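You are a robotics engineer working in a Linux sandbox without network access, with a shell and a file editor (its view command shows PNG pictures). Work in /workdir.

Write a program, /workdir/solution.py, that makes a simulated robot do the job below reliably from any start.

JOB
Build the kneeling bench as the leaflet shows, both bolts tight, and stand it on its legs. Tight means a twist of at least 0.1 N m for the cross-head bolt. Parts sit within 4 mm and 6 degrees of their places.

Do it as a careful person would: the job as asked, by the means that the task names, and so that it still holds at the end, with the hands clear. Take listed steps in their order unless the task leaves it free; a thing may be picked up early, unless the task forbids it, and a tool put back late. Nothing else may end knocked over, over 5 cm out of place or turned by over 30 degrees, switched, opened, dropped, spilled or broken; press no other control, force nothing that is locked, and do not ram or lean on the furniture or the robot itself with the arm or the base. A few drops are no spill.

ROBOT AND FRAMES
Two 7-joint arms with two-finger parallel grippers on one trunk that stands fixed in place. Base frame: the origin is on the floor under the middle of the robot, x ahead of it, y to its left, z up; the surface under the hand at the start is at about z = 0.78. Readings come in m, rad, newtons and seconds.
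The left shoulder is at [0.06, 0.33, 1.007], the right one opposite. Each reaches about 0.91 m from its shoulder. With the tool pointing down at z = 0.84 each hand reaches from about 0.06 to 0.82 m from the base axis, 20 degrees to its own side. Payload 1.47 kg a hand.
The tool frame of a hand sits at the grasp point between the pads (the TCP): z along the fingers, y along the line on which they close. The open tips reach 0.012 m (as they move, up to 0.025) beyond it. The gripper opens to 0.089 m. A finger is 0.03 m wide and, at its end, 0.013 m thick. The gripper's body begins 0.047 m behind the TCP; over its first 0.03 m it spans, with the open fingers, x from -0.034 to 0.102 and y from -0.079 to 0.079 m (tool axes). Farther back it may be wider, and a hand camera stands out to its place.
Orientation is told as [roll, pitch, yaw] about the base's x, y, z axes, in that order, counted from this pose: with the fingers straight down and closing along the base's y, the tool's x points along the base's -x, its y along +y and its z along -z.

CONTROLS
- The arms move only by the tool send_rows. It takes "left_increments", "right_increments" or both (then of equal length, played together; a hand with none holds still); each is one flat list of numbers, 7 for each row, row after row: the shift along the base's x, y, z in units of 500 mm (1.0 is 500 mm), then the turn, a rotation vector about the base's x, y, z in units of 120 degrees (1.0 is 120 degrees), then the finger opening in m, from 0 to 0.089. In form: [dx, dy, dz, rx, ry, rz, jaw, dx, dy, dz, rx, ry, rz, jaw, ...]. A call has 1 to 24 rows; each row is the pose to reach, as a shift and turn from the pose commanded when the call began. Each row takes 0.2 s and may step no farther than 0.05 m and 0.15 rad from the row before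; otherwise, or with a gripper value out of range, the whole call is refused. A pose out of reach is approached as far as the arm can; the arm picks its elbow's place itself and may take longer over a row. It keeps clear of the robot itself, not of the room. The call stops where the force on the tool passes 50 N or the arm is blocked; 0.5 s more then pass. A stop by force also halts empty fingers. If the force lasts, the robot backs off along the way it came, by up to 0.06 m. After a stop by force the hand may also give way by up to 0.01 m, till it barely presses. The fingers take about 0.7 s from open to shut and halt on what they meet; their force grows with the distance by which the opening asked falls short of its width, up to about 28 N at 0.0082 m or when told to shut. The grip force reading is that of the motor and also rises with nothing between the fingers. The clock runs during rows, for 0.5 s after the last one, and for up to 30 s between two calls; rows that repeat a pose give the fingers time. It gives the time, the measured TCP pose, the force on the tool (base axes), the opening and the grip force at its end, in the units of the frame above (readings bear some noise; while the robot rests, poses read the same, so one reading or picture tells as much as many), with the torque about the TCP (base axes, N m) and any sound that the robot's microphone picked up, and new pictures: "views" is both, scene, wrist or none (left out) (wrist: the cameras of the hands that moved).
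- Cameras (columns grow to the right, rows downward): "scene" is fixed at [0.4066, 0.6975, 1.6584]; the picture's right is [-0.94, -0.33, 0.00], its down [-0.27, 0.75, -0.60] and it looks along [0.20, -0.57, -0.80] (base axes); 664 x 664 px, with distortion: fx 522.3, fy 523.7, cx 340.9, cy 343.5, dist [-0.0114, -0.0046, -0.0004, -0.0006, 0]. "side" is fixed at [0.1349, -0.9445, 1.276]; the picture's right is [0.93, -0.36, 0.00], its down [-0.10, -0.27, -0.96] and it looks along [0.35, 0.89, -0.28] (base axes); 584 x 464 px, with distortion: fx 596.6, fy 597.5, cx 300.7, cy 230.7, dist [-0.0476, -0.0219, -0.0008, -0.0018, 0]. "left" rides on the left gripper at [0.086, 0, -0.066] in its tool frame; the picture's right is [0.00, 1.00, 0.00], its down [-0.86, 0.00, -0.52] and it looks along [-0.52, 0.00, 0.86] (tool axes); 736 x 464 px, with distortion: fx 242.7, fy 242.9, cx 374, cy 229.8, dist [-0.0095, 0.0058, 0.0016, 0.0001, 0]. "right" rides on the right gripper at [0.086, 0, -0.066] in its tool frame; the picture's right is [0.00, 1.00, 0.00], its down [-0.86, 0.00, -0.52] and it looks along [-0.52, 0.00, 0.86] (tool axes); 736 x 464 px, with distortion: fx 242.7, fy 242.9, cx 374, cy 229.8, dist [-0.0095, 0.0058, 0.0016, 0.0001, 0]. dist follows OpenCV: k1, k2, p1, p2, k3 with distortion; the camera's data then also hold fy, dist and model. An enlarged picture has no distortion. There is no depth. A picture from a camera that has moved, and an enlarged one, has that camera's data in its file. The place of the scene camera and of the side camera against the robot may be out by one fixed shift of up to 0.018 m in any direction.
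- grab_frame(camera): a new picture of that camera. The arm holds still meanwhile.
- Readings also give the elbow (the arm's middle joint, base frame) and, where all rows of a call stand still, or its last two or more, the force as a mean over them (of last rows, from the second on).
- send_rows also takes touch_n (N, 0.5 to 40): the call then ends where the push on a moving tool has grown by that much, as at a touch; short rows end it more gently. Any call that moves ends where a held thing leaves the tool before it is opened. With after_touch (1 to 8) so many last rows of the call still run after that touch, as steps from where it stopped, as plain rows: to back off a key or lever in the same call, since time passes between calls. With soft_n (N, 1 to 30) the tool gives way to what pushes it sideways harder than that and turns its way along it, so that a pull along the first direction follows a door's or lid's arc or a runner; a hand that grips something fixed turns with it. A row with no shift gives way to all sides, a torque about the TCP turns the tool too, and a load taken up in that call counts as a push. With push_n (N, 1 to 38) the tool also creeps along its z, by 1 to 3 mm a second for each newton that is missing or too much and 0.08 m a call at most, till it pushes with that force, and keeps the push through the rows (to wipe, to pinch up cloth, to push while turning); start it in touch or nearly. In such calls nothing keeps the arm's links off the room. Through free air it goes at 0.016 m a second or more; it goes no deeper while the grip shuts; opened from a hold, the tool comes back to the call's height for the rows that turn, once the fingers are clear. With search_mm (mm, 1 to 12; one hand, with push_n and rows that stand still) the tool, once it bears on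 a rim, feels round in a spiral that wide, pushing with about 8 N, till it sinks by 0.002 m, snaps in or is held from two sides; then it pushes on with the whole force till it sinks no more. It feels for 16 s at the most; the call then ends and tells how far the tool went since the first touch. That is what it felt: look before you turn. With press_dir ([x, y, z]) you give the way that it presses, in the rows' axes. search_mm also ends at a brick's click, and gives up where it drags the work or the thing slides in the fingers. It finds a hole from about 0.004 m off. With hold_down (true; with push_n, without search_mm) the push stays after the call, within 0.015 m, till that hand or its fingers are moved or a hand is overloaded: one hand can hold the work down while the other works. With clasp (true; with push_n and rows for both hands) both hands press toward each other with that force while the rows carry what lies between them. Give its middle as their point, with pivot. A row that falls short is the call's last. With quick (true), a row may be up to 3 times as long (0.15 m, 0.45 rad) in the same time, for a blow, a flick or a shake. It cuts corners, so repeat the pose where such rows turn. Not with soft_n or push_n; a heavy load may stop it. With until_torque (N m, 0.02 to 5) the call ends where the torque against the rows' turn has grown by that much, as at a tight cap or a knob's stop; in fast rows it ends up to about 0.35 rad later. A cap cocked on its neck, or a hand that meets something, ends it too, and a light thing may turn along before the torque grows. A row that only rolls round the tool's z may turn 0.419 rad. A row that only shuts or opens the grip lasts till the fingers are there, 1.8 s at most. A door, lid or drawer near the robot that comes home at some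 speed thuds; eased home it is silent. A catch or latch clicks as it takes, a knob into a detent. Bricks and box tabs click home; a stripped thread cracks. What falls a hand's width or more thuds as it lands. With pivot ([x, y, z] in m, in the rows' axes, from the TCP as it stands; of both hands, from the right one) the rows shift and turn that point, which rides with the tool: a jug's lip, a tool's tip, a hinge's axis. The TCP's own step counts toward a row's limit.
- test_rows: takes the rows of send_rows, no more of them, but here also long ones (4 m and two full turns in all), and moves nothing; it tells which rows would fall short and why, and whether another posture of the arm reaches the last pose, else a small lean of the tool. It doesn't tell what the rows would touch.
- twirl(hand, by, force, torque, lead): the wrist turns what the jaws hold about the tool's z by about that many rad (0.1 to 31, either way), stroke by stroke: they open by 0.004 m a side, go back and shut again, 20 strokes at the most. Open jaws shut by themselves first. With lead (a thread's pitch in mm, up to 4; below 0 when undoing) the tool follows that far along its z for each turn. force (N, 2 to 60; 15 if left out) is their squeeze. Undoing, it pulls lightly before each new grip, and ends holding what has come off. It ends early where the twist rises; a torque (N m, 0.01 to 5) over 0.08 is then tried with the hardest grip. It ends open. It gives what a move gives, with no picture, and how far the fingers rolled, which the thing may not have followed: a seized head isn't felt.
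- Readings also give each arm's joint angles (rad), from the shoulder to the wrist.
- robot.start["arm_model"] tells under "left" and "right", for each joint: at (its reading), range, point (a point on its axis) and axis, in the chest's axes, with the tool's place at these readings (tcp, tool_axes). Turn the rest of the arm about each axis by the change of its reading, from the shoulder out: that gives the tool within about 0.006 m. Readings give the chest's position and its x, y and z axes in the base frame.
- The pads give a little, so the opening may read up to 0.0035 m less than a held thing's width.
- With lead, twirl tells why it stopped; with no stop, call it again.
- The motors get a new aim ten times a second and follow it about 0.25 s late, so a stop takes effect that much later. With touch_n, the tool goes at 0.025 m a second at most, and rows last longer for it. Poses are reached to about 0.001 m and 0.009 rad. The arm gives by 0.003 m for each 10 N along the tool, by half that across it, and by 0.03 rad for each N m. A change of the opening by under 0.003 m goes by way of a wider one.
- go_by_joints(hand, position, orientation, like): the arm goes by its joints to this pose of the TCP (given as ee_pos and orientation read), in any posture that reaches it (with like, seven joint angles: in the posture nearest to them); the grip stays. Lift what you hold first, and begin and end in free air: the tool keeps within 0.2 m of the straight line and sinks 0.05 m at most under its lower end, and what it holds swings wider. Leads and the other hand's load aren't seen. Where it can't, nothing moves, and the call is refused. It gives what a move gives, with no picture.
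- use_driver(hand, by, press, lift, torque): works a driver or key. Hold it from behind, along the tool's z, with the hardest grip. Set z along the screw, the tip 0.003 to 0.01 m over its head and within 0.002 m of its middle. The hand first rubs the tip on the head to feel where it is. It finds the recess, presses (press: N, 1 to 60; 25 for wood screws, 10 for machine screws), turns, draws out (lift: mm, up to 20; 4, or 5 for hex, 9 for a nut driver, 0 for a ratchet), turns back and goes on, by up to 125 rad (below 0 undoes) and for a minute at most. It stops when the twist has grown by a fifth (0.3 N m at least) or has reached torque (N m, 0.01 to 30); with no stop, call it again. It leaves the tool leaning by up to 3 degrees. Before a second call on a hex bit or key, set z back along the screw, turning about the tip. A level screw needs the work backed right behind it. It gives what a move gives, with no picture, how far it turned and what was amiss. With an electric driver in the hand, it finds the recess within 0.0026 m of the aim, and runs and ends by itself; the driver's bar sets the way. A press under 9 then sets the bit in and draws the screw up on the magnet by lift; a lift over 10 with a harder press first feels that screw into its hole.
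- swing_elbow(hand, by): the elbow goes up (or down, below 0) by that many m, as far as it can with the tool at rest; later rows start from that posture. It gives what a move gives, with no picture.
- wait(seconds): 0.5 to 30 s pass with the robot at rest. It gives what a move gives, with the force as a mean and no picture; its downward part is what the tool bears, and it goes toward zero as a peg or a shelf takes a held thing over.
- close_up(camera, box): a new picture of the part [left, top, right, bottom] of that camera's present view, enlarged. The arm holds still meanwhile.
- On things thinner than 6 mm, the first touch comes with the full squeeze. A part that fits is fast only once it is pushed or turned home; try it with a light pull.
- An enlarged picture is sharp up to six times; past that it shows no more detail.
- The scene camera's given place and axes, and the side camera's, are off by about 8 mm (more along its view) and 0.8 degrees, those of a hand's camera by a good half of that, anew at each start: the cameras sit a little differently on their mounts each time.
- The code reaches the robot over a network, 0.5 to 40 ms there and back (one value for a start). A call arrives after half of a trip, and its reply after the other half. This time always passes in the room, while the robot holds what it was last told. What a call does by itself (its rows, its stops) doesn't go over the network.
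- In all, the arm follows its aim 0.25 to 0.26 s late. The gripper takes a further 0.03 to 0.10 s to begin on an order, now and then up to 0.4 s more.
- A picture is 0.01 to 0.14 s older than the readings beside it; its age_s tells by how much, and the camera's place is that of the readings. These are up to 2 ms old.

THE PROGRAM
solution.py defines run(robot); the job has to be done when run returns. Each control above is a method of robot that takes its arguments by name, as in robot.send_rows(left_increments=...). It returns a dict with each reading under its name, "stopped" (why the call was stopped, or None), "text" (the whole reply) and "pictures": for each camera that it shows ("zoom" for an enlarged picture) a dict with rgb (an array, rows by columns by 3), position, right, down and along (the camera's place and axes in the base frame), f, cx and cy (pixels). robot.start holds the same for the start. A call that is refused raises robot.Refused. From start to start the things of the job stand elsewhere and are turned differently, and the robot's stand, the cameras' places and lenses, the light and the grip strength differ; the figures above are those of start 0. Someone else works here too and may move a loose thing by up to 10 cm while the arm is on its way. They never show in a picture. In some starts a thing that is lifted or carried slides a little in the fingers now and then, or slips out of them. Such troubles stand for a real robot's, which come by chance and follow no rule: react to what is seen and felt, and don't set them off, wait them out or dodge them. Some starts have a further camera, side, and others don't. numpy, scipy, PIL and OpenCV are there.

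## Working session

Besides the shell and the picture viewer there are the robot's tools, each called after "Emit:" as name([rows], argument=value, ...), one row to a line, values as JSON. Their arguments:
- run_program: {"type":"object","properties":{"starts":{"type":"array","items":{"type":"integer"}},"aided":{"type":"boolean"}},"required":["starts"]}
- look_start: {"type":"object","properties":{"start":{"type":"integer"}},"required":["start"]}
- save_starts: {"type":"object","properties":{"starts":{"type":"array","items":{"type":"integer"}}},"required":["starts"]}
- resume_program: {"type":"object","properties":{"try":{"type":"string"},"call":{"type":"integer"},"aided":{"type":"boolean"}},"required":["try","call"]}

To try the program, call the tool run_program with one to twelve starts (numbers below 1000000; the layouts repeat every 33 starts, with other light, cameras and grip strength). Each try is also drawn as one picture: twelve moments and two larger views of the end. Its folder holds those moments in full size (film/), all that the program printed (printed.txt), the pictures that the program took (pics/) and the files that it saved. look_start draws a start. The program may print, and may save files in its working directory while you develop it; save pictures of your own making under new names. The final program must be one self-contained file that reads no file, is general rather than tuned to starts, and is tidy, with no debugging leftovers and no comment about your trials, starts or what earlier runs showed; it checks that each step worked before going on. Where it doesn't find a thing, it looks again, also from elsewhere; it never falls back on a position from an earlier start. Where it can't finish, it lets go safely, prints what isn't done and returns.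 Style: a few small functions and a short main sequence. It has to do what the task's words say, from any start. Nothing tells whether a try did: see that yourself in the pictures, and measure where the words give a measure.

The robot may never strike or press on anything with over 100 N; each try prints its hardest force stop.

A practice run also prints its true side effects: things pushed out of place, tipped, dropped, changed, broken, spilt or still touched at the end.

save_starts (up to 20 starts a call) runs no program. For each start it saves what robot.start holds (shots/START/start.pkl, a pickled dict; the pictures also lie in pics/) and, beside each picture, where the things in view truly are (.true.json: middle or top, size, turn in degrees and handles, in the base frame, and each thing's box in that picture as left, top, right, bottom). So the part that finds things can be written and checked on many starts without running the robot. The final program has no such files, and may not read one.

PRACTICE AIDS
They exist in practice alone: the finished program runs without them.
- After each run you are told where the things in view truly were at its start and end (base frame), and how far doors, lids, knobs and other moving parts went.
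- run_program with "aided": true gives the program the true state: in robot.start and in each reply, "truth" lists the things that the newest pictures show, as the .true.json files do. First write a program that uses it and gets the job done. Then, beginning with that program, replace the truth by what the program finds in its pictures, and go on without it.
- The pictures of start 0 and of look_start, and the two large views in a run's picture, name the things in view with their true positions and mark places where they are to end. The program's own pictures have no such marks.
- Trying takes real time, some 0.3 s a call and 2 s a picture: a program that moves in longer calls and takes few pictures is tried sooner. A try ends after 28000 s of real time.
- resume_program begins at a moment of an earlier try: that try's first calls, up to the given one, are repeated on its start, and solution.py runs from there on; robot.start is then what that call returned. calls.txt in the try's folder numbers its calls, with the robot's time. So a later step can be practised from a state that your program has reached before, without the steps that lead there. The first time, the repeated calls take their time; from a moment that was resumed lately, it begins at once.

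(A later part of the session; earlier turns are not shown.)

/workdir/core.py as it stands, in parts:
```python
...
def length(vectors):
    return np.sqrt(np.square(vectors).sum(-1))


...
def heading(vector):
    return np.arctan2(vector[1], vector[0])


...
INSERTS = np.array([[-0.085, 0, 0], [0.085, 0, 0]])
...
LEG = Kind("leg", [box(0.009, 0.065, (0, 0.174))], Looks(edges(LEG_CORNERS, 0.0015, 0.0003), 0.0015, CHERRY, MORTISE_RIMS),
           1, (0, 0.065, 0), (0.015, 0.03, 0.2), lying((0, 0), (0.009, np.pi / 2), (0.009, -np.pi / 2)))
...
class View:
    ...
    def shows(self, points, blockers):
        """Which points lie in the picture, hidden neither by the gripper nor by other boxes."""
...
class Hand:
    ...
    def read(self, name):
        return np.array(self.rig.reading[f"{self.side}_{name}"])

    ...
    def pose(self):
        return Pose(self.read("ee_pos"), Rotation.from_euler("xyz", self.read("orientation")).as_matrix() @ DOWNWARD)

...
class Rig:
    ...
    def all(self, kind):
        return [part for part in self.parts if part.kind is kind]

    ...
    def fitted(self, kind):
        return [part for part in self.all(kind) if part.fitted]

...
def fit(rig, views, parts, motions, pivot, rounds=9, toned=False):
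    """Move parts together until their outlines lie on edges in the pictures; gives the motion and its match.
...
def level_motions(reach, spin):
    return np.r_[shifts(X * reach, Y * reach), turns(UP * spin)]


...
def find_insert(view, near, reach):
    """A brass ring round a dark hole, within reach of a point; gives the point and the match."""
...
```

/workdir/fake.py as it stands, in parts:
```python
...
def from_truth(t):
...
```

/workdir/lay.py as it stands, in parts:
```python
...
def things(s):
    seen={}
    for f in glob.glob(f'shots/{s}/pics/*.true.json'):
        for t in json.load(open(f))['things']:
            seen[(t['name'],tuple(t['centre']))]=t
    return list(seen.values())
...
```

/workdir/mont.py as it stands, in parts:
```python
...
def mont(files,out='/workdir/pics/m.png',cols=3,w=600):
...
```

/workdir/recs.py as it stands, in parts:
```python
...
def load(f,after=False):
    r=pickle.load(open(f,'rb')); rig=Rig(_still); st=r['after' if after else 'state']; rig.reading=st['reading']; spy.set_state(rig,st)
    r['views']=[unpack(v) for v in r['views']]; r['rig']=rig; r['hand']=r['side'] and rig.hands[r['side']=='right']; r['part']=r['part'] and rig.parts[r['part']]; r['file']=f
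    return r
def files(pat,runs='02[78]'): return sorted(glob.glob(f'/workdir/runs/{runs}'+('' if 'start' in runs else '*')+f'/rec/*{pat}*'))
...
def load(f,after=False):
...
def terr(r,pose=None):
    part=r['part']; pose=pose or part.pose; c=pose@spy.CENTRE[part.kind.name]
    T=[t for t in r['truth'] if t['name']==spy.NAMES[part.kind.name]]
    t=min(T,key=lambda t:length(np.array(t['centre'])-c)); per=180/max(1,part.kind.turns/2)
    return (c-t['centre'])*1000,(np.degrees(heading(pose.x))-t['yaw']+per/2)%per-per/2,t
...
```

```bash
cd /workdir; sed -n 85,130p runs/035_start34/log.txt | cut -c1-260; tail -12 runs/035_start34/calls.txt | cut -c1-250; python - <<'E'
from recs import *
r=load(files('031_*','035_start34')[0],True); rig=r['rig']
for p in rig.parts: print(p.kind.name,p.pose.p,np.degrees(heading(p.pose.x)).round())
for f in files('03[0-9]_*','035_start34'):
    r=load(f,True)
    for h in r['rig'].hands: print(f[-22:],h.side,h.pose.p,h.read('elbow'),h.read('joint angles'))
E
```

```text
219 382.2 insert right [ 0.3212 -0.6176  0.8404] lean 0.18 roll -0.6 q7 0.5 jaw 0.0363
220 387.6      r {'touch_n': 3} [0.3174, -0.5045, 0.8414] F [0.2, -0.3, -1.6] M [-0.09, -0.03, 0.0] jaw 0.0363
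221 391.9      r {'touch_n': 3} [0.3143, -0.4162, 0.8409] F [-0.4, 0.1, -1.5] M [-0.1, 0.01, -0.03] jaw 0.0363
223 394.6 let_go right seat [ 0.3139 -0.4159  0.9005] lean 0.18 roll -1.0 q7 1.1 jaw 0.0455
229 401.1 #27 seat seat moved 0.1 err [-0.6 -0.3  0. ] yaw 91.9/-88.0 tilt 0.0/0 q [0.78] 
229 401.1 #28 inspect locking bar moved 1.2 err [0.1 0.1 0.1] yaw 92.2/92.0 tilt 2.9/3 q [0.81] fitted
229 401.1 #28 inspect seat moved 0.1 err [-0.6 -0.3  0. ] yaw 91.9/-88.0 tilt 0.0/0 q [0.81] 
233 412.6      r {'touch_n': 6} [0.31, -0.2615, 0.8356] F [0.2, -0.4, -0.1] M [-0.02, -0.01, -0.03] jaw 0.0455
236 415.2 close_on right locking bar [ 0.31   -0.2613  0.8346] lean 0.05 roll 1.3 q7 -0.9 jaw 0.036
239 421.6      r {'touch_n': 3} [0.3057, -0.167, 0.8396] F [1.2, -0.4, -1.3] M [0.05, 0.01, 0.06] jaw 0.036
240 422.4      r {'touch_n': 5.0} [0.3065, -0.1634, 0.8385] F [-0.4, 0.6, -0.8] M [0.03, 0.06, -0.02] jaw 0.036
242 424.9      r {'touch_n': 2.5} [0.3049, -0.1531, 0.839] F [-0.5, 0.2, -1.4] M [0.07, -0.03, 0.06] jaw 0.036
243 425.8      r {'touch_n': 3.75} [0.3046, -0.1459, 0.8393] F [0.1, 0.0, -0.8] M [0.02, -0.01, 0.08] jaw 0.036
243 425.8 insert right [ 0.3046 -0.1459  0.8393] lean 0.00 roll 1.0 q7 -0.7 jaw 0.036
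244 426.6      r {'touch_n': 3} [0.3046, -0.1442, 0.839] F [-0.7, -0.1, -1.4] M [-0.06, 0.02, -0.06] jaw 0.036
247 430.0 let_go right seat [ 0.3061 -0.1445  0.8979] lean 0.00 roll 1.0 q7 -0.7 jaw 0.0462
253 436.1 #29 seat seat moved 0.4 err [-0.3  0.   0. ] yaw 91.8/-88.0 tilt 0.0/0 q [0.77] 
253 436.1 #30 inspect locking bar moved 0.4 err [-0.6 -0.1  0. ] yaw 91.8/92.0 tilt 0.0/0 q [0.88] fitted
253 436.1 #30 inspect seat moved 0.4 err [-0.3  0.   0. ] yaw 91.8/-88.0 tilt 0.0/0 q [0.88] 
255 442.4   elbow left [-0.0453  0.5556  1.1758] [-0.0663  0.3839  1.2719] tool moved 0.0006 None
260 454.1      l {'touch_n': 6} [0.3059, -0.1586, 0.8401] F [0.0, 0.0, 0.4] M [-0.03, 0.04, 0.01] jaw 0.0464
262 456.3 close_on left locking bar [ 0.3064 -0.1593  0.8379] lean 0.01 roll -0.4 q7 -0.6 jaw 0.0358
268 462.1 let_go left seat [ 0.3063 -0.1436  0.8984] lean 0.01 roll -0.4 q7 -0.6 jaw 0.0462
274 468.4 #31 seat seat moved 0.4 err [-0.3  0.4  0. ] yaw 91.8/-88.0 tilt 0.0/0 q [0.76] 
274 468.4 #32 inspect locking bar moved 0.2 err [-0.2  1.   0. ] yaw 92.0/92.0 tilt 0.0/0 q [0.86] fitted
274 468.4 #32 inspect seat moved 0.4 err [-0.3  0.4  0. ] yaw 91.8/-88.0 tilt 0.0/0 q [0.86] 
275 477.5      l {} [0.2972, 0.4716, 1.14] F [0.7, -0.8, -0.4] M [0.03, -0.03, -0.01] jaw 0.0462 the left forearm leant on something, up to 23 N stopped in row 21 (left hand): the arm was blocked (forearm on something outside); the commanded pose is now the me
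275 477.5 PRINT Trouble with putting the bolts in: the left arm stopped: stopped in row 21 (left hand): the arm was blocked (forearm on something outside); the commanded pose is now the measured one
275 477.5 ['run', 'set_bolts', 'pick', 'approach', 'travel', 'park', 'follow']
275 477.5 back_away left [0.2972 0.4716 1.14  ] lean 0.04 roll 0.3 q7 1.4 jaw 0.0462
275 477.5 back_away right [ 0.2989 -0.5495  1.15  ] lean 0.00 roll -0.3 q7 0.7 jaw 0.0462
276 479.5      l {} [0.2976, 0.5005, 1.1491] F [0.4, 0.3, 0.3] M [0.0, -0.02, 0.02] jaw 0.0462 the left forearm leant on something, up to 31 N stopped in row 3 (left hand): the arm was blocked (forearm on something outside); the commanded pose is now the measu
276 479.5 #33 inspect locking bar moved 0.0 unseen q [] fitted
276 479.5 #33 inspect seat moved 0.0 unseen q [] 
276 479.5 recover
276 479.5 PRINT Trouble with putting the bolts in: the left arm stopped: stopped in row 3 (left hand): the arm was blocked (forearm on something outside); the commanded pose is now the measured one
276 479.5 ['run', 'recover', 'inspect', 'travel', 'park', 'follow']
276 479.5 back_away left [0.2976 0.5005 1.1491] lean 0.02 roll 0.3 q7 1.3 jaw 0.0462
276 479.5 back_away right [ 0.2988 -0.5495  1.15  ] lean 0.00 roll -0.3 q7 0.7 jaw 0.0462
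277 480.8      l {} [0.2985, 0.5333, 1.1499] F [-0.5, -0.1, 0.6] M [0.0, -0.03, 0.01] jaw 0.0462 the left forearm leant on something, up to 15 N stopped in row 3 (left hand): the arm was blocked (forearm on something outside); the commanded pose is now the mea
277 480.8 #34 inspect locking bar moved 0.0 unseen q [] fitted
277 480.8 #34 inspect seat moved 0.0 unseen q [] 
277 480.8 recover
277 480.8 PRINT Trouble with putting the bolts in: the left arm stopped: stopped in row 3 (left hand): the arm was blocked (forearm on something outside); the commanded pose is now the measured one
277 480.8 ['run', 'recover', 'inspect', 'travel', 'park', 'follow']
277 480.8 FAIL ~~~~~^^^^^^^^^^^^^^^^^^^^^^^^^^^^^^^^^^^^^^^^^^^^^^^^^^^^^^^^^^^^^^^^^^^^^
266 459.4 s send_rows
267 460.4 s send_rows
268 462.1 s send_rows
269 467.5 s send_rows
270 468.4 s send_rows
271 468.4 s grab_frame
272 468.5 s close_up
273 468.9 s close_up
274 469.0 s close_up
275 477.5 s send_rows
276 479.5 s send_rows
277 480.8 s send_rows
table [0.   0.   0.78] 0.0
seat [ 0.31 -0.18  0.8 ] 92.0
mat [ 0.78 -0.43  0.78] -0.0
electric driver [0.35 0.17 0.79] -1.0
hand driver [0.43 0.17 0.79] -1.0
leg [ 0.31 -0.34  0.79] 92.0
leg [ 0.3  -0.02  0.79] 92.0
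locking bar [ 0.31 -0.18  0.82] 92.0
bolt [ 0.44 -0.01  0.82] 3.0
bolt [ 0.48 -0.26  0.82] 0.0
leg holder [ 0.52 -0.13  0.78] -91.0
tool block [0.39 0.17 0.78] 0.0
bit [0.35 0.17 0.79] -1.0
ec/030_inspect_bar.pkl left [0.3  0.55 1.15] [-0.05  0.56  1.18] [-2.16  1.1   2.42  1.87 -0.76  2.1   1.15]
ec/030_inspect_bar.pkl right [ 0.28 -0.2   1.07] [-0.11 -0.46  1.21] [ 0.66 -0.98  0.01  2.54 -0.14  1.38  0.65]
/rec/031_seat_seat.pkl left [ 0.28 -0.16  1.07] [0.06 0.24 1.29] [-1.19 -0.17  2.37  1.63 -0.12  1.31  1.24]
/rec/031_seat_seat.pkl right [ 0.3  -0.55  1.15] [-0.07 -0.4   1.27] [ 0.26 -0.66 -0.62  1.94 -0.37  1.75  0.68]
ec/032_inspect_bar.pkl left [ 0.28 -0.16  1.07] [0.06 0.24 1.29] [-1.19 -0.17  2.37  1.63 -0.12  1.31  1.24]
ec/032_inspect_bar.pkl right [ 0.3  -0.55  1.15] [-0.07 -0.4   1.27] [ 0.26 -0.66 -0.62  1.94 -0.37  1.75  0.68]
ec/033_inspect_bar.pkl left [0.3  0.5  1.15] [-0.03  0.57  1.16] [-2.07  1.18  2.51  1.96 -0.73  2.14  1.29]
ec/033_inspect_bar.pkl right [ 0.3  -0.55  1.15] [-0.07 -0.4   1.27] [ 0.26 -0.66 -0.62  1.94 -0.37  1.75  0.68]
ec/034_inspect_bar.pkl left [0.3  0.53 1.15] [-0.03  0.57  1.16] [-2.08  1.17  2.47  1.89 -0.77  2.16  1.25]
ec/034_inspect_bar.pkl right [ 0.3  -0.55  1.15] [-0.07 -0.4   1.26] [ 0.26 -0.66 -0.62  1.94 -0.37  1.75  0.69]
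```

View /workdir/runs/035_start34/film.png

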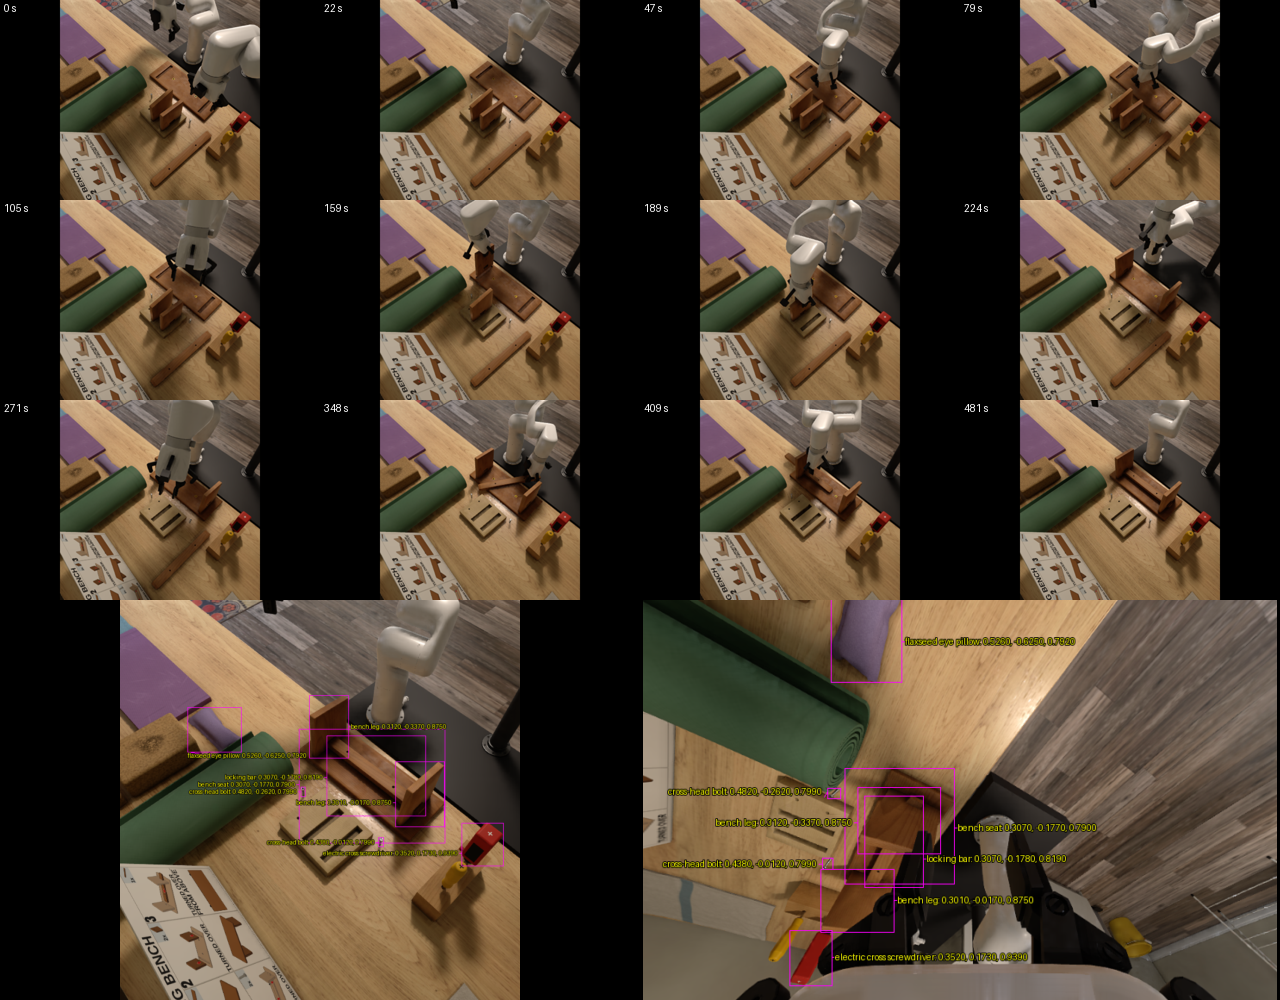

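Emit:
look_start(start=34)

```text
time_s: 0.0
left_ee_pos: [0.4619, 0.0275, 1.0935]
left_orientation: [0.0, 0.0, -0.002]
left_force: [-0.1, 0.0, 0.2]
left_moment: [0.01, -0.02, 0.03]
left_opening: 0.0888
left_grip_force: 0.1
left_joint angles: [0.408, 0.094, 0.253, 1.571, -0.023, 1.48, -2.48]
left_elbow: [0.1265, 0.2876, 1.2941]
right_ee_pos: [0.3496, -0.3025, 1.1269]
right_orientation: [0.002, -0.002, 0.002]
right_force: [0.1, -0.1, -0.8]
right_moment: [0.0, 0.02, -0.02]
right_opening: 0.0889
right_grip_force: 0.0
right_joint angles: [1.295, -0.908, -0.634, 2.079, -0.503, 1.826, -2.412]
right_elbow: [0.0339, -0.5337, 1.2187]
chest position: [0.0002, -0.0001, 1.007]
chest axes: [[1.0, -0.0002, 0.0], [0.0002, 1.0, 0.0], [0.0, 0.0, 1.0]]
pictures: runs/036_start34/pics/000_scene.png, runs/036_start34/pics/000_right.png, runs/036_start34/pics/000_left.png, runs/036_start34/pics/000_side.png
```

```bash
cd /workdir; grep -l "leant" runs/*/log.txt; grep -h "leant" runs/*/log.txt | cut -c1-200; ls shots | tr '\n' ' '
```

```text
runs/022_start6/log.txt
runs/034_start18/log.txt
runs/035_start34/log.txt
144 222.3      r {} [0.2779, -0.1143, 1.0176] F [6.5, 0.7, -1.1] M [0.15, -0.29, 1.52] jaw 0.0435 the right upper arm leant on something, up to 10 N
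257 430.3      r {'touch_n': 6} [0.567, 0.1404, 0.8735] F [-0.3, -0.7, 0.6] M [-0.02, -0.04, -0.03] jaw 0.0247 the right forearm leant on something, up to 58 N hardest press of base, trunk or arm so f
258 431.0      r {} [0.5675, 0.1401, 0.8738] F [0.24, 0.03, -0.22] M [-0.01, 0.02, -0.02] jaw 0.0247 the right forearm leant on something, up to 25 N hardest press of base, trunk or arm so far: 57 N
269 450.4      r {'touch_n': 6} [0.5686, 0.1399, 0.8607] F [0.3, 0.4, -0.4] M [0.03, -0.01, -0.03] jaw 0.0247 the right forearm leant on something, up to 59 N hardest press of base, trunk or arm so fa
270 451.1      r {} [0.5689, 0.1399, 0.86] F [0.07, 0.11, 0.1] M [-0.02, 0.02, 0.02] jaw 0.0247 the right forearm leant on something, up to 12 N hardest press of base, trunk or arm so far: 58 N
281 470.6      r {'touch_n': 6} [0.5664, 0.1392, 0.8434] F [-0.3, 0.6, -0.1] M [-0.05, 0.03, 0.0] jaw 0.0247 the right forearm leant on something, up to 16 N hardest press of base, trunk or arm so far
282 471.3      r {} [0.5668, 0.1398, 0.8419] F [0.3, -0.4, -0.2] M [0.06, -0.01, -0.02] jaw 0.0247 the right forearm leant on something, up to 29 N hardest press of base, trunk or arm so far: 58 N
283 472.1      r {} [0.5663, 0.1401, 0.8404] F [0.3, 0.8, -1.6] M [0.0, -0.02, 0.02] jaw 0.0247 the right forearm leant on something, up to 39 N hardest press of base, trunk or arm so far: 58 N
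284 473.0      r {} [0.5665, 0.1405, 0.8409] F [0.19, 0.28, -0.17] M [0.01, 0.01, -0.04] jaw 0.0105 the right forearm leant on something, up to 41 N hardest press of base, trunk or arm so far: 58 N
285 474.7      r {} [0.5644, 0.1397, 0.8619] F [1.1, 0.2, -0.6] M [0.0, 0.04, -0.01] jaw 0.0105 the right forearm leant on something, up to 41 N hardest press of base, trunk or arm so far: 58 N
275 477.5      l {} [0.2972, 0.4716, 1.14] F [0.7, -0.8, -0.4] M [0.03, -0.03, -0.01] jaw 0.0462 the left forearm leant on something, up to 23 N stopped in row 21 (left hand): the arm was blocked (for
276 479.5      l {} [0.2976, 0.5005, 1.1491] F [0.4, 0.3, 0.3] M [0.0, -0.02, 0.02] jaw 0.0462 the left forearm leant on something, up to 31 N stopped in row 3 (left hand): the arm was blocked (forear
277 480.8      l {} [0.2985, 0.5333, 1.1499] F [-0.5, -0.1, 0.6] M [0.0, -0.03, 0.01] jaw 0.0462 the left forearm leant on something, up to 15 N stopped in row 3 (left hand): the arm was blocked (fore
0 1 10 11 12 13 14 15 16 17 18 19 2 3 4 5 6 7 8 9 
```

```bash
cd /workdir; ls runs/036_start34/pics; cat runs/036_start34/pics/000_scene.json runs/036_start34/pics/000_side.json | tr -d ' \n' | cut -c1-900; cat mont.py; python - <<'E'
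import cv2
from mont import mont
mont([cv2.imread(f'runs/036_start34/pics/000_{c}.png') for c in('scene','side','left','right')],cols=2,w=700)
E
```

```text
000_left.json
000_left.png
000_right.json
000_right.png
000_scene.json
000_scene.png
000_side.json
000_side.png
{"position":[0.8239,0.2062,1.6991],"right":[-0.737,0.6759,0.0],"down":[0.5903,0.6436,-0.4872],"along":[-0.3293,-0.3591,-0.8733],"f":626.3,"cx":340.9,"cy":343.5,"fy":628.1,"dist":[-0.0114,-0.0046,-0.0004,-0.0006,0],"model":"radial","age_s":0.104}{"position":[0.1866,-0.9157,1.3224],"right":[0.9383,-0.3458,0.0],"down":[-0.1565,-0.4246,-0.8917],"along":[0.3084,0.8367,-0.4525],"f":596.6,"cx":300.7,"cy":230.7,"fy":597.5,"dist":[-0.0476,-0.0219,-0.0008,-0.0018,0],"model":"radial","age_s":0.082}
import sys,glob,cv2,numpy as np
def mont(files,out='/workdir/pics/m.png',cols=3,w=600):
    ims=[]
    for f in files:
        im=cv2.imread(f) if isinstance(f,str) else f
        s=min(w/im.shape[1], w*464/736/im.shape[0]) if im.shape[1]>1.3*im.shape[0] else w/im.shape[1]
        im=cv2.resize(im,None,fx=s,fy=s,interpolation=cv2.INTER_AREA)
        if isinstance(f,str): cv2.putText(im,f.split('/')[-1][:-4],(4,16),0,.5,(0,255,255),1)
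        ims.append(im)
    H=max(i.shape[0] for i in ims); rows=-(-len(ims)//cols)
    M=np.zeros((H*rows,w*cols,3),np.uint8)
    for k,i in enumerate(ims): M[k//cols*H:k//cols*H+i.shape[0],k%cols*w:k%cols*w+min(w,i.shape[1])]=i[:,:w]
    cv2.imwrite(out,M)
if __name__=='__main__':
    run=sorted(glob.glob(f'/workdir/runs/{sys.argv[1]}*'))[-1]
    fs=[sorted(glob.glob(f'{run}/pics/{int(n):03d}_*.png'))[0] for n in sys.argv[4:]]
    mont(fs,cols=int(sys.argv[2]),w=int(sys.argv[3]))
```

View /workdir/pics/m.png

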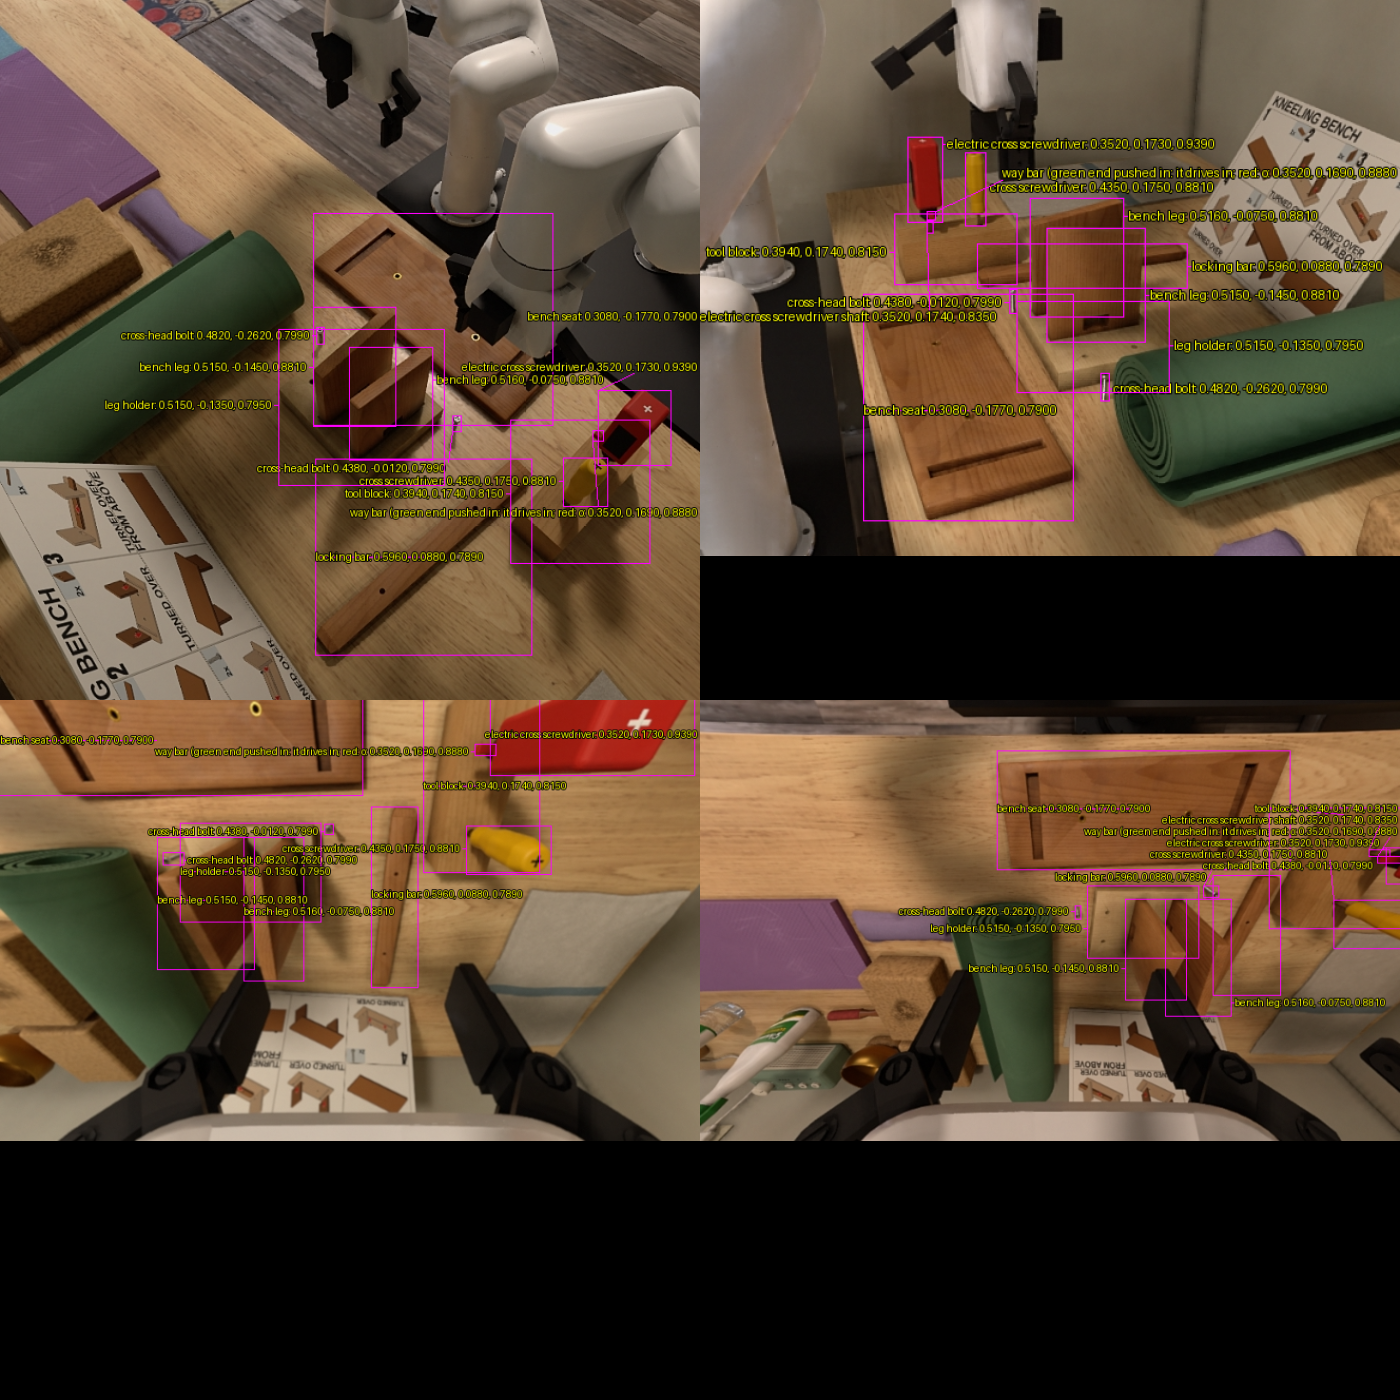

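```bash
cd /workdir; python - <<'E'
import numpy as np,pickle
from lay import things
from fake import *
for n in range(20):
    T=things(n); s=from_truth([t for t in T if t['name']=='bench seat'][0]).pose
    st=pickle.load(open(f'shots/{n}/start.pkl','rb'))
    loc=lambda p:np.round((s.inv@p)[:2],2)
    o={t['name']:loc(t['centre']) for t in T}
    print(n,np.round(s.p[:2],2),round(np.degrees(heading(s.x))),'base',loc([0,0,0]),'restL',loc([.3,.55,0]),'restR',loc([.3,-.55,0]),'elbL',loc(st['left_elbow']),'drv',o.get('electric cross screwdriver'),'pillow',o.get('flaxseed eye pillow'))
print(sorted({t['name'] for n in range(20) for t in things(n)}))
E
```

```text
0 [0.45 0.1 ] 89 base [-0.11  0.45] restL [0.45 0.16] restR [-0.65  0.14] elbL [0.41 0.38] drv [0.4  0.02] pillow None
1 [ 0.31 -0.18] 92 base [0.19 0.3 ] restL [ 0.73 -0.02] restR [-0.37  0.02] elbL [0.53 0.25] drv [ 0.35 -0.06] pillow [-0.46 -0.2 ]
2 [0.32 0.02] 89 base [-0.03  0.32] restL [0.53 0.03] restR [-0.57  0.01] elbL [0.41 0.32] drv [ 0.39 -0.03] pillow None
3 [0.39 0.02] 92 base [-0.01  0.39] restL [0.53 0.07] restR [-0.57  0.11] elbL [0.31 0.34] drv [ 0.43 -0.05] pillow None
4 [0.52 0.07] 85 base [-0.12  0.51] restL [0.46 0.26] restR [-0.64  0.16] elbL [0.1 0.5] drv [ 0.36 -0.02] pillow None
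5 [0.37 0.05] 90 base [-0.05  0.37] restL [0.5  0.07] restR [-0.6   0.07] elbL [0.39 0.35] drv [0.3  0.03] pillow [-0.48 -0.21]
6 [0.37 0.06] 87 base [-0.08  0.36] restL [0.48 0.09] restR [-0.61  0.03] elbL [0.39 0.35] drv [0.35 0.02] pillow None
7 [0.45 0.09] 89 base [-0.1   0.45] restL [0.45 0.16] restR [-0.65  0.14] elbL [0.39 0.43] drv [ 0.38 -0.09] pillow None
8 [0.34 0.02] 93 base [0.   0.34] restL [0.54 0.01] restR [-0.56  0.07] elbL [0.46 0.24] drv [ 0.39 -0.02] pillow None
9 [0.44 0.11] 88 base [-0.12  0.43] restL [0.44 0.15] restR [-0.66  0.11] elbL [0.31 0.44] drv [0.29 0.01] pillow None
10 [0.46 0.09] 89 base [-0.09  0.46] restL [0.46 0.17] restR [-0.64  0.15] elbL [0.14 0.37] drv [ 0.35 -0.04] pillow [-0.46 -0.22]
11 [0.38 0.16] 86 base [-0.19  0.36] restL [0.38 0.1 ] restR [-0.72  0.02] elbL [0.04 0.4 ] drv [0.35 0.06] pillow [-0.42 -0.23]
12 [0.37 0.03] 83 base [-0.07  0.37] restL [0.51 0.14] restR [-0.58  0.  ] elbL [0.24 0.37] drv [0.35 0.04] pillow [-0.42 -0.26]
13 [0.42 0.16] 94 base [-0.13  0.43] restL [0.4  0.09] restR [-0.69  0.17] elbL [0.14 0.33] drv [0.3  0.01] pillow None
14 [ 0.37 -0.06] 89 base [0.05 0.37] restL [0.6  0.08] restR [-0.5   0.06] elbL [0.44 0.33] drv [0.42 0.04] pillow [-0.42 -0.21]
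15 [0.33 0.02] 96 base [0.01 0.33] restL [ 0.53 -0.03] restR [-0.57  0.09] elbL [0.47 0.24] drv [ 0.35 -0.08] pillow [-0.47 -0.15]
16 [0.48 0.12] 87 base [-0.14  0.47] restL [0.42 0.2 ] restR [-0.68  0.14] elbL [0.33 0.5 ] drv [0.4  0.06] pillow None
17 [ 0.32 -0.18] 92 base [0.19 0.32] restL [ 0.73 -0.  ] restR [-0.37  0.03] elbL [0.53 0.26] drv [0.37 0.02] pillow [-0.45 -0.19]
18 [ 0.4  -0.06] 96 base [0.1  0.39] restL [0.62 0.03] restR [-0.47  0.15] elbL [0.44 0.3 ] drv [ 0.41 -0.01] pillow [-0.43 -0.13]
19 [ 0.46 -0.33] 42 base [-0.12  0.56] restL [0.47 0.76] restR [-0.26 -0.05] elbL [0.14 0.73] drv None pillow None
['bench leg', 'bench seat', 'cork yoga block', 'cross screwdriver', 'cross-head bolt', 'electric cross screwdriver', 'electric cross screwdriver shaft', 'flaxseed eye pillow', 'leg holder', 'locking bar', 'rolled green yoga mat', 'tool block', 'way bar (green end pushed in: it drives in; red: o']
```

```bash
cd /workdir; cat > t_s3.py <<'E'
from recs import *
import collections
out=collections.defaultdict(list)
for f in files('seat_seat','03[45]'):
    if 'findseat' in f: continue
    r=load(f); rig,h,seat=r['rig'],r['hand'],r['rig'].seat
    if not h.held: continue
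    if not [t for t in r['truth'] if t['name']=='bench seat']: continue
    V=r['views']; before=seat.pose; e0=terr(r)
    grp=[seat]+rig.fitted(LEG)
    m,q0=fit(rig,V[:1],grp,level_motions(.0015,.008),seat.middle,5)
    m,q1=fit(rig,V[:1],grp,level_motions(.01,.05),seat.middle,10); e1=terr(r,m@before)
    ins=[]
    for v,i in zip(V[1:3],INSERTS):
        p,mt=find_insert(v,before@i,.008); bl=np.concatenate([x.boxes for x in rig.parts if x is not seat])
        ok=v.shows(p+.008*np.array([X,-X,Y,-Y]),bl).all(); ins.append(f"{mt:.3f}{'+' if ok else '-'}{length(p-before@i)*1000:.1f}")
    print(f[18:26],f.split('/')[-1][:3],h.held.kind.name[:4],f'prior {length(e0[0]):.1f} {e0[1]:.1f} q{q0:.2f} | fit {length(e1[0]):.1f} {e1[1]:.1f} q{q1:.2f} |',*ins)
E
OMP_NUM_THREADS=1 python t_s3.py > /tmp/s3.txt; sort -k3,3 -s /tmp/s3.txt | awk '{k[$3]++; if (k[$3]<=17 || $10>2.5) print}'; wc -l /tmp/s3.txt
```

```text
start18/ 030 bolt prior 0.6 -0.3 q0.72 | fit 0.7 -0.3 q0.72 | 0.009-20.7 0.012-10.6
start18/ 042 bolt prior 0.3 0.5 q0.75 | fit 0.5 0.6 q0.75 | 0.018-14.2 0.006-17.0
start18/ 030 bolt prior 0.4 -0.2 q0.72 | fit 1.2 -0.3 q0.72 | 0.008-20.9 0.007-19.5
start18/ 036 bolt prior 1.0 -0.2 q0.72 | fit 0.3 -0.2 q0.73 | 0.005-18.1 0.009-8.2
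start18/ 038 bolt prior 1.0 -0.2 q0.73 | fit 0.3 -0.2 q0.73 | 0.005-15.4 0.007-17.3
start3/r 030 bolt prior 0.5 -0.1 q0.72 | fit 0.7 -0.1 q0.72 | 0.011-15.7 0.016-10.3
start3/r 036 bolt prior 0.5 0.1 q0.77 | fit 0.1 0.1 q0.77 | 0.016-12.1 0.004-15.3
start33/ 030 bolt prior 0.5 0.3 q0.70 | fit 0.5 0.4 q0.70 | 0.017-9.4 0.007-15.4
start33/ 036 bolt prior 0.8 0.1 q0.71 | fit 0.7 -0.0 q0.71 | 0.008-18.9 0.015-12.5
start35/ 030 bolt prior 0.4 0.2 q0.75 | fit 0.9 0.3 q0.75 | 0.010-17.7 0.015-11.2
start35/ 036 bolt prior 0.5 0.2 q0.76 | fit 0.8 0.3 q0.76 | 0.015-8.6 0.007-19.9
start37/ 030 bolt prior 0.4 -0.6 q0.75 | fit 0.7 -0.5 q0.75 | 0.011-6.3 0.004-17.9
start37/ 036 bolt prior 0.8 0.4 q0.73 | fit 0.4 0.4 q0.73 | 0.010-19.9 0.020-8.9
start38/ 035 bolt prior 0.3 -0.1 q0.72 | fit 0.1 -0.4 q0.72 | 0.009-20.9 0.011-11.9
start38/ 041 bolt prior 1.1 -0.3 q0.75 | fit 0.6 -0.2 q0.75 | 0.015-6.7 0.005-21.6
start6/r 030 bolt prior 1.3 0.2 q0.73 | fit 1.3 0.2 q0.72 | 0.006-19.7 0.011-11.1
start6/r 036 bolt prior 0.3 0.1 q0.73 | fit 0.4 -0.0 q0.73 | 0.013-11.3 0.003-12.1
start18/ 048 elec prior 0.7 0.3 q0.82 | fit 0.7 0.3 q0.82 | 0.034-21.4 0.004-19.4
start18/ 054 elec prior 0.7 0.3 q0.78 | fit 0.2 0.3 q0.79 | 0.005-14.7 0.021-20.9
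start18/ 060 elec prior 0.7 0.3 q0.79 | fit 0.4 0.3 q0.79 | 0.004-14.5 0.026-20.2
start18/ 064 elec prior 0.7 0.3 q0.79 | fit 0.1 0.4 q0.79 | 0.005-14.6 0.027-19.9
start18/ 068 elec prior 0.7 0.3 q0.79 | fit 0.2 0.3 q0.79 | 0.005-22.7 0.024-19.7
start18/ 072 elec prior 0.7 0.3 q0.78 | fit 0.5 0.3 q0.78 | 0.004-14.6 0.025-20.0
start18/ 076 elec prior 0.7 0.3 q0.78 | fit 0.7 0.3 q0.79 | 0.004-14.4 0.025-19.9
start18/ 080 elec prior 0.7 0.3 q0.79 | fit 0.7 0.3 q0.79 | 0.004-23.0 0.032-20.0
start18/ 084 elec prior 0.7 0.3 q0.79 | fit 0.5 0.4 q0.79 | 0.003-14.9 0.026-20.1
start18/ 044 elec prior 0.5 -0.3 q0.80 | fit 1.0 -0.4 q0.80 | 0.032-21.4 0.005-19.2
start18/ 050 elec prior 1.0 -0.3 q0.79 | fit 0.9 -0.5 q0.79 | 0.005-14.6 0.026-21.4
start3/r 043 elec prior 0.6 0.1 q0.77 | fit 0.3 0.1 q0.77 | 0.011-2.0 0.007-19.0
start3/r 049 elec prior 0.9 0.1 q0.80 | fit 0.5 -0.0 q0.80 | 0.005-15.4 0.019-22.5
start33/ 042 elec prior 0.7 0.3 q0.77 | fit 0.0 0.2 q0.77 | 0.015-13.2 0.008-15.8
start33/ 048 elec prior 0.7 0.3 q0.77 | fit 0.9 0.2 q0.77 | 0.003-11.0 0.014-8.1
start35/ 042 elec prior 1.0 0.2 q0.79 | fit 1.1 0.2 q0.80 | 0.027-22.4 0.003-19.0
start35/ 048 elec prior 1.0 0.2 q0.78 | fit 0.2 0.2 q0.78 | 0.005-15.0 0.018-19.1
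start18/ 005 leg prior 0.2 0.5 q0.78 | fit 0.2 0.5 q0.78 | 0.226+0.2 0.172+0.1
start18/ 011 leg prior 0.1 0.5 q0.75 | fit 0.7 0.3 q0.75 | 0.113+0.2 0.198+0.3
start19/ 007 leg prior 0.9 -0.3 q0.73 | fit 0.1 0.2 q0.73 | 0.221+0.7 0.161+1.3
start19/ 013 leg prior 0.2 0.1 q0.76 | fit 2.2 -0.2 q0.74 | 0.152+0.6 0.217+0.3
start3/r 005 leg prior 0.8 0.0 q0.77 | fit 1.5 0.1 q0.77 | 0.265+0.5 0.222+0.4
start3/r 011 leg prior 0.8 0.1 q0.78 | fit 0.8 0.1 q0.78 | 0.102+0.5 0.029+0.7
start3/r 028 leg prior 0.8 -0.0 q0.79 | fit 0.3 0.2 q0.80 | 0.196+0.7 0.120+0.7
start6/r 005 leg prior 0.6 -0.2 q0.77 | fit 1.5 -0.3 q0.77 | 0.232+0.4 0.231+0.4
start6/r 011 leg prior 0.4 -0.1 q0.71 | fit 0.4 -0.1 q0.71 | 0.092+1.3 0.025+2.4
start6/r 035 leg prior 0.5 -0.0 q0.65 | fit 1.4 -0.5 q0.65 | 0.022+0.6 0.017+0.6
start18/ 005 leg prior 0.1 0.5 q0.78 | fit 0.1 0.5 q0.78 | 0.229+0.6 0.179+0.7
start18/ 011 leg prior 0.2 0.5 q0.75 | fit 1.6 0.3 q0.75 | 0.106+0.3 0.197+0.3
start19/ 005 leg prior 1.5 -0.1 q0.73 | fit 0.8 0.2 q0.73 | 0.167+1.2 0.168+1.3
start19/ 011 leg prior 0.3 0.0 q0.74 | fit 1.6 -0.2 q0.74 | 0.142+0.8 0.217+0.3
start3/r 005 leg prior 0.8 0.1 q0.77 | fit 1.6 0.3 q0.77 | 0.263+0.1 0.272+0.3
start3/r 011 leg prior 0.2 0.1 q0.79 | fit 0.2 0.1 q0.79 | 0.096+0.4 0.030+0.9
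start33/ 005 leg prior 0.5 0.2 q0.72 | fit 0.5 -0.4 q0.72 | 0.222+0.4 0.179+0.5
start33/ 011 leg prior 0.6 0.2 q0.72 | fit 4.1 1.4 q0.73 | 0.225+0.2 0.043+2.9
start35/ 005 leg prior 0.0 0.3 q0.78 | fit 2.9 -0.3 q0.78 | 0.208+0.6 0.225+0.5
start18/ 017 lock prior 0.5 -0.5 q0.66 | fit 0.8 -0.4 q0.66 | 0.000-26.6 0.103-1.1
start19/ 020 lock prior 0.3 0.3 q0.62 | fit 1.9 0.2 q0.62 | 0.040+3.0 0.066+2.0
start3/r 034 lock prior 0.3 -0.1 q0.69 | fit 2.5 -0.0 q0.69 | 0.000-26.6 0.136+0.5
start6/r 017 lock prior 1.1 -0.1 q0.66 | fit 1.1 -0.0 q0.66 | 0.000-26.6 0.082+1.4
start18/ 017 lock prior 0.4 -0.4 q0.67 | fit 0.3 -0.4 q0.67 | 0.000-26.6 0.106-0.3
start19/ 017 lock prior 0.6 0.1 q0.61 | fit 6.2 -1.9 q0.60 | 0.000-26.6 0.000-26.6
start3/r 017 lock prior 0.8 -0.2 q0.69 | fit 1.7 -0.1 q0.69 | 0.000-26.6 0.126+0.1
start33/ 017 lock prior 0.4 0.2 q0.69 | fit 1.4 0.2 q0.70 | 0.061+0.2 0.101+0.4
start34/ 022 lock prior 0.7 -0.1 q0.64 | fit 2.4 0.3 q0.64 | 0.217+0.2 0.111+0.7
start35/ 017 lock prior 0.2 0.2 q0.70 | fit 1.9 0.5 q0.70 | 0.162-0.3 0.044+0.2
start37/ 017 lock prior 0.7 -0.5 q0.70 | fit 0.7 -0.5 q0.70 | 0.035+1.7 0.049+0.6
start38/ 022 lock prior 0.8 -0.2 q0.66 | fit 5.5 -0.2 q0.64 | 0.000-26.6 0.107+0.8
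start40/ 017 lock prior 0.3 -0.1 q0.73 | fit 1.1 -0.3 q0.73 | 0.228+0.4 0.131+0.3
start40/ 019 lock prior 0.3 -0.1 q0.75 | fit 1.1 -0.2 q0.75 | 0.214+0.6 0.064+0.3
start6/r 017 lock prior 0.9 0.1 q0.67 | fit 0.5 -0.1 q0.67 | 0.000-26.6 0.079+0.6
85 /tmp/s3.txt
```

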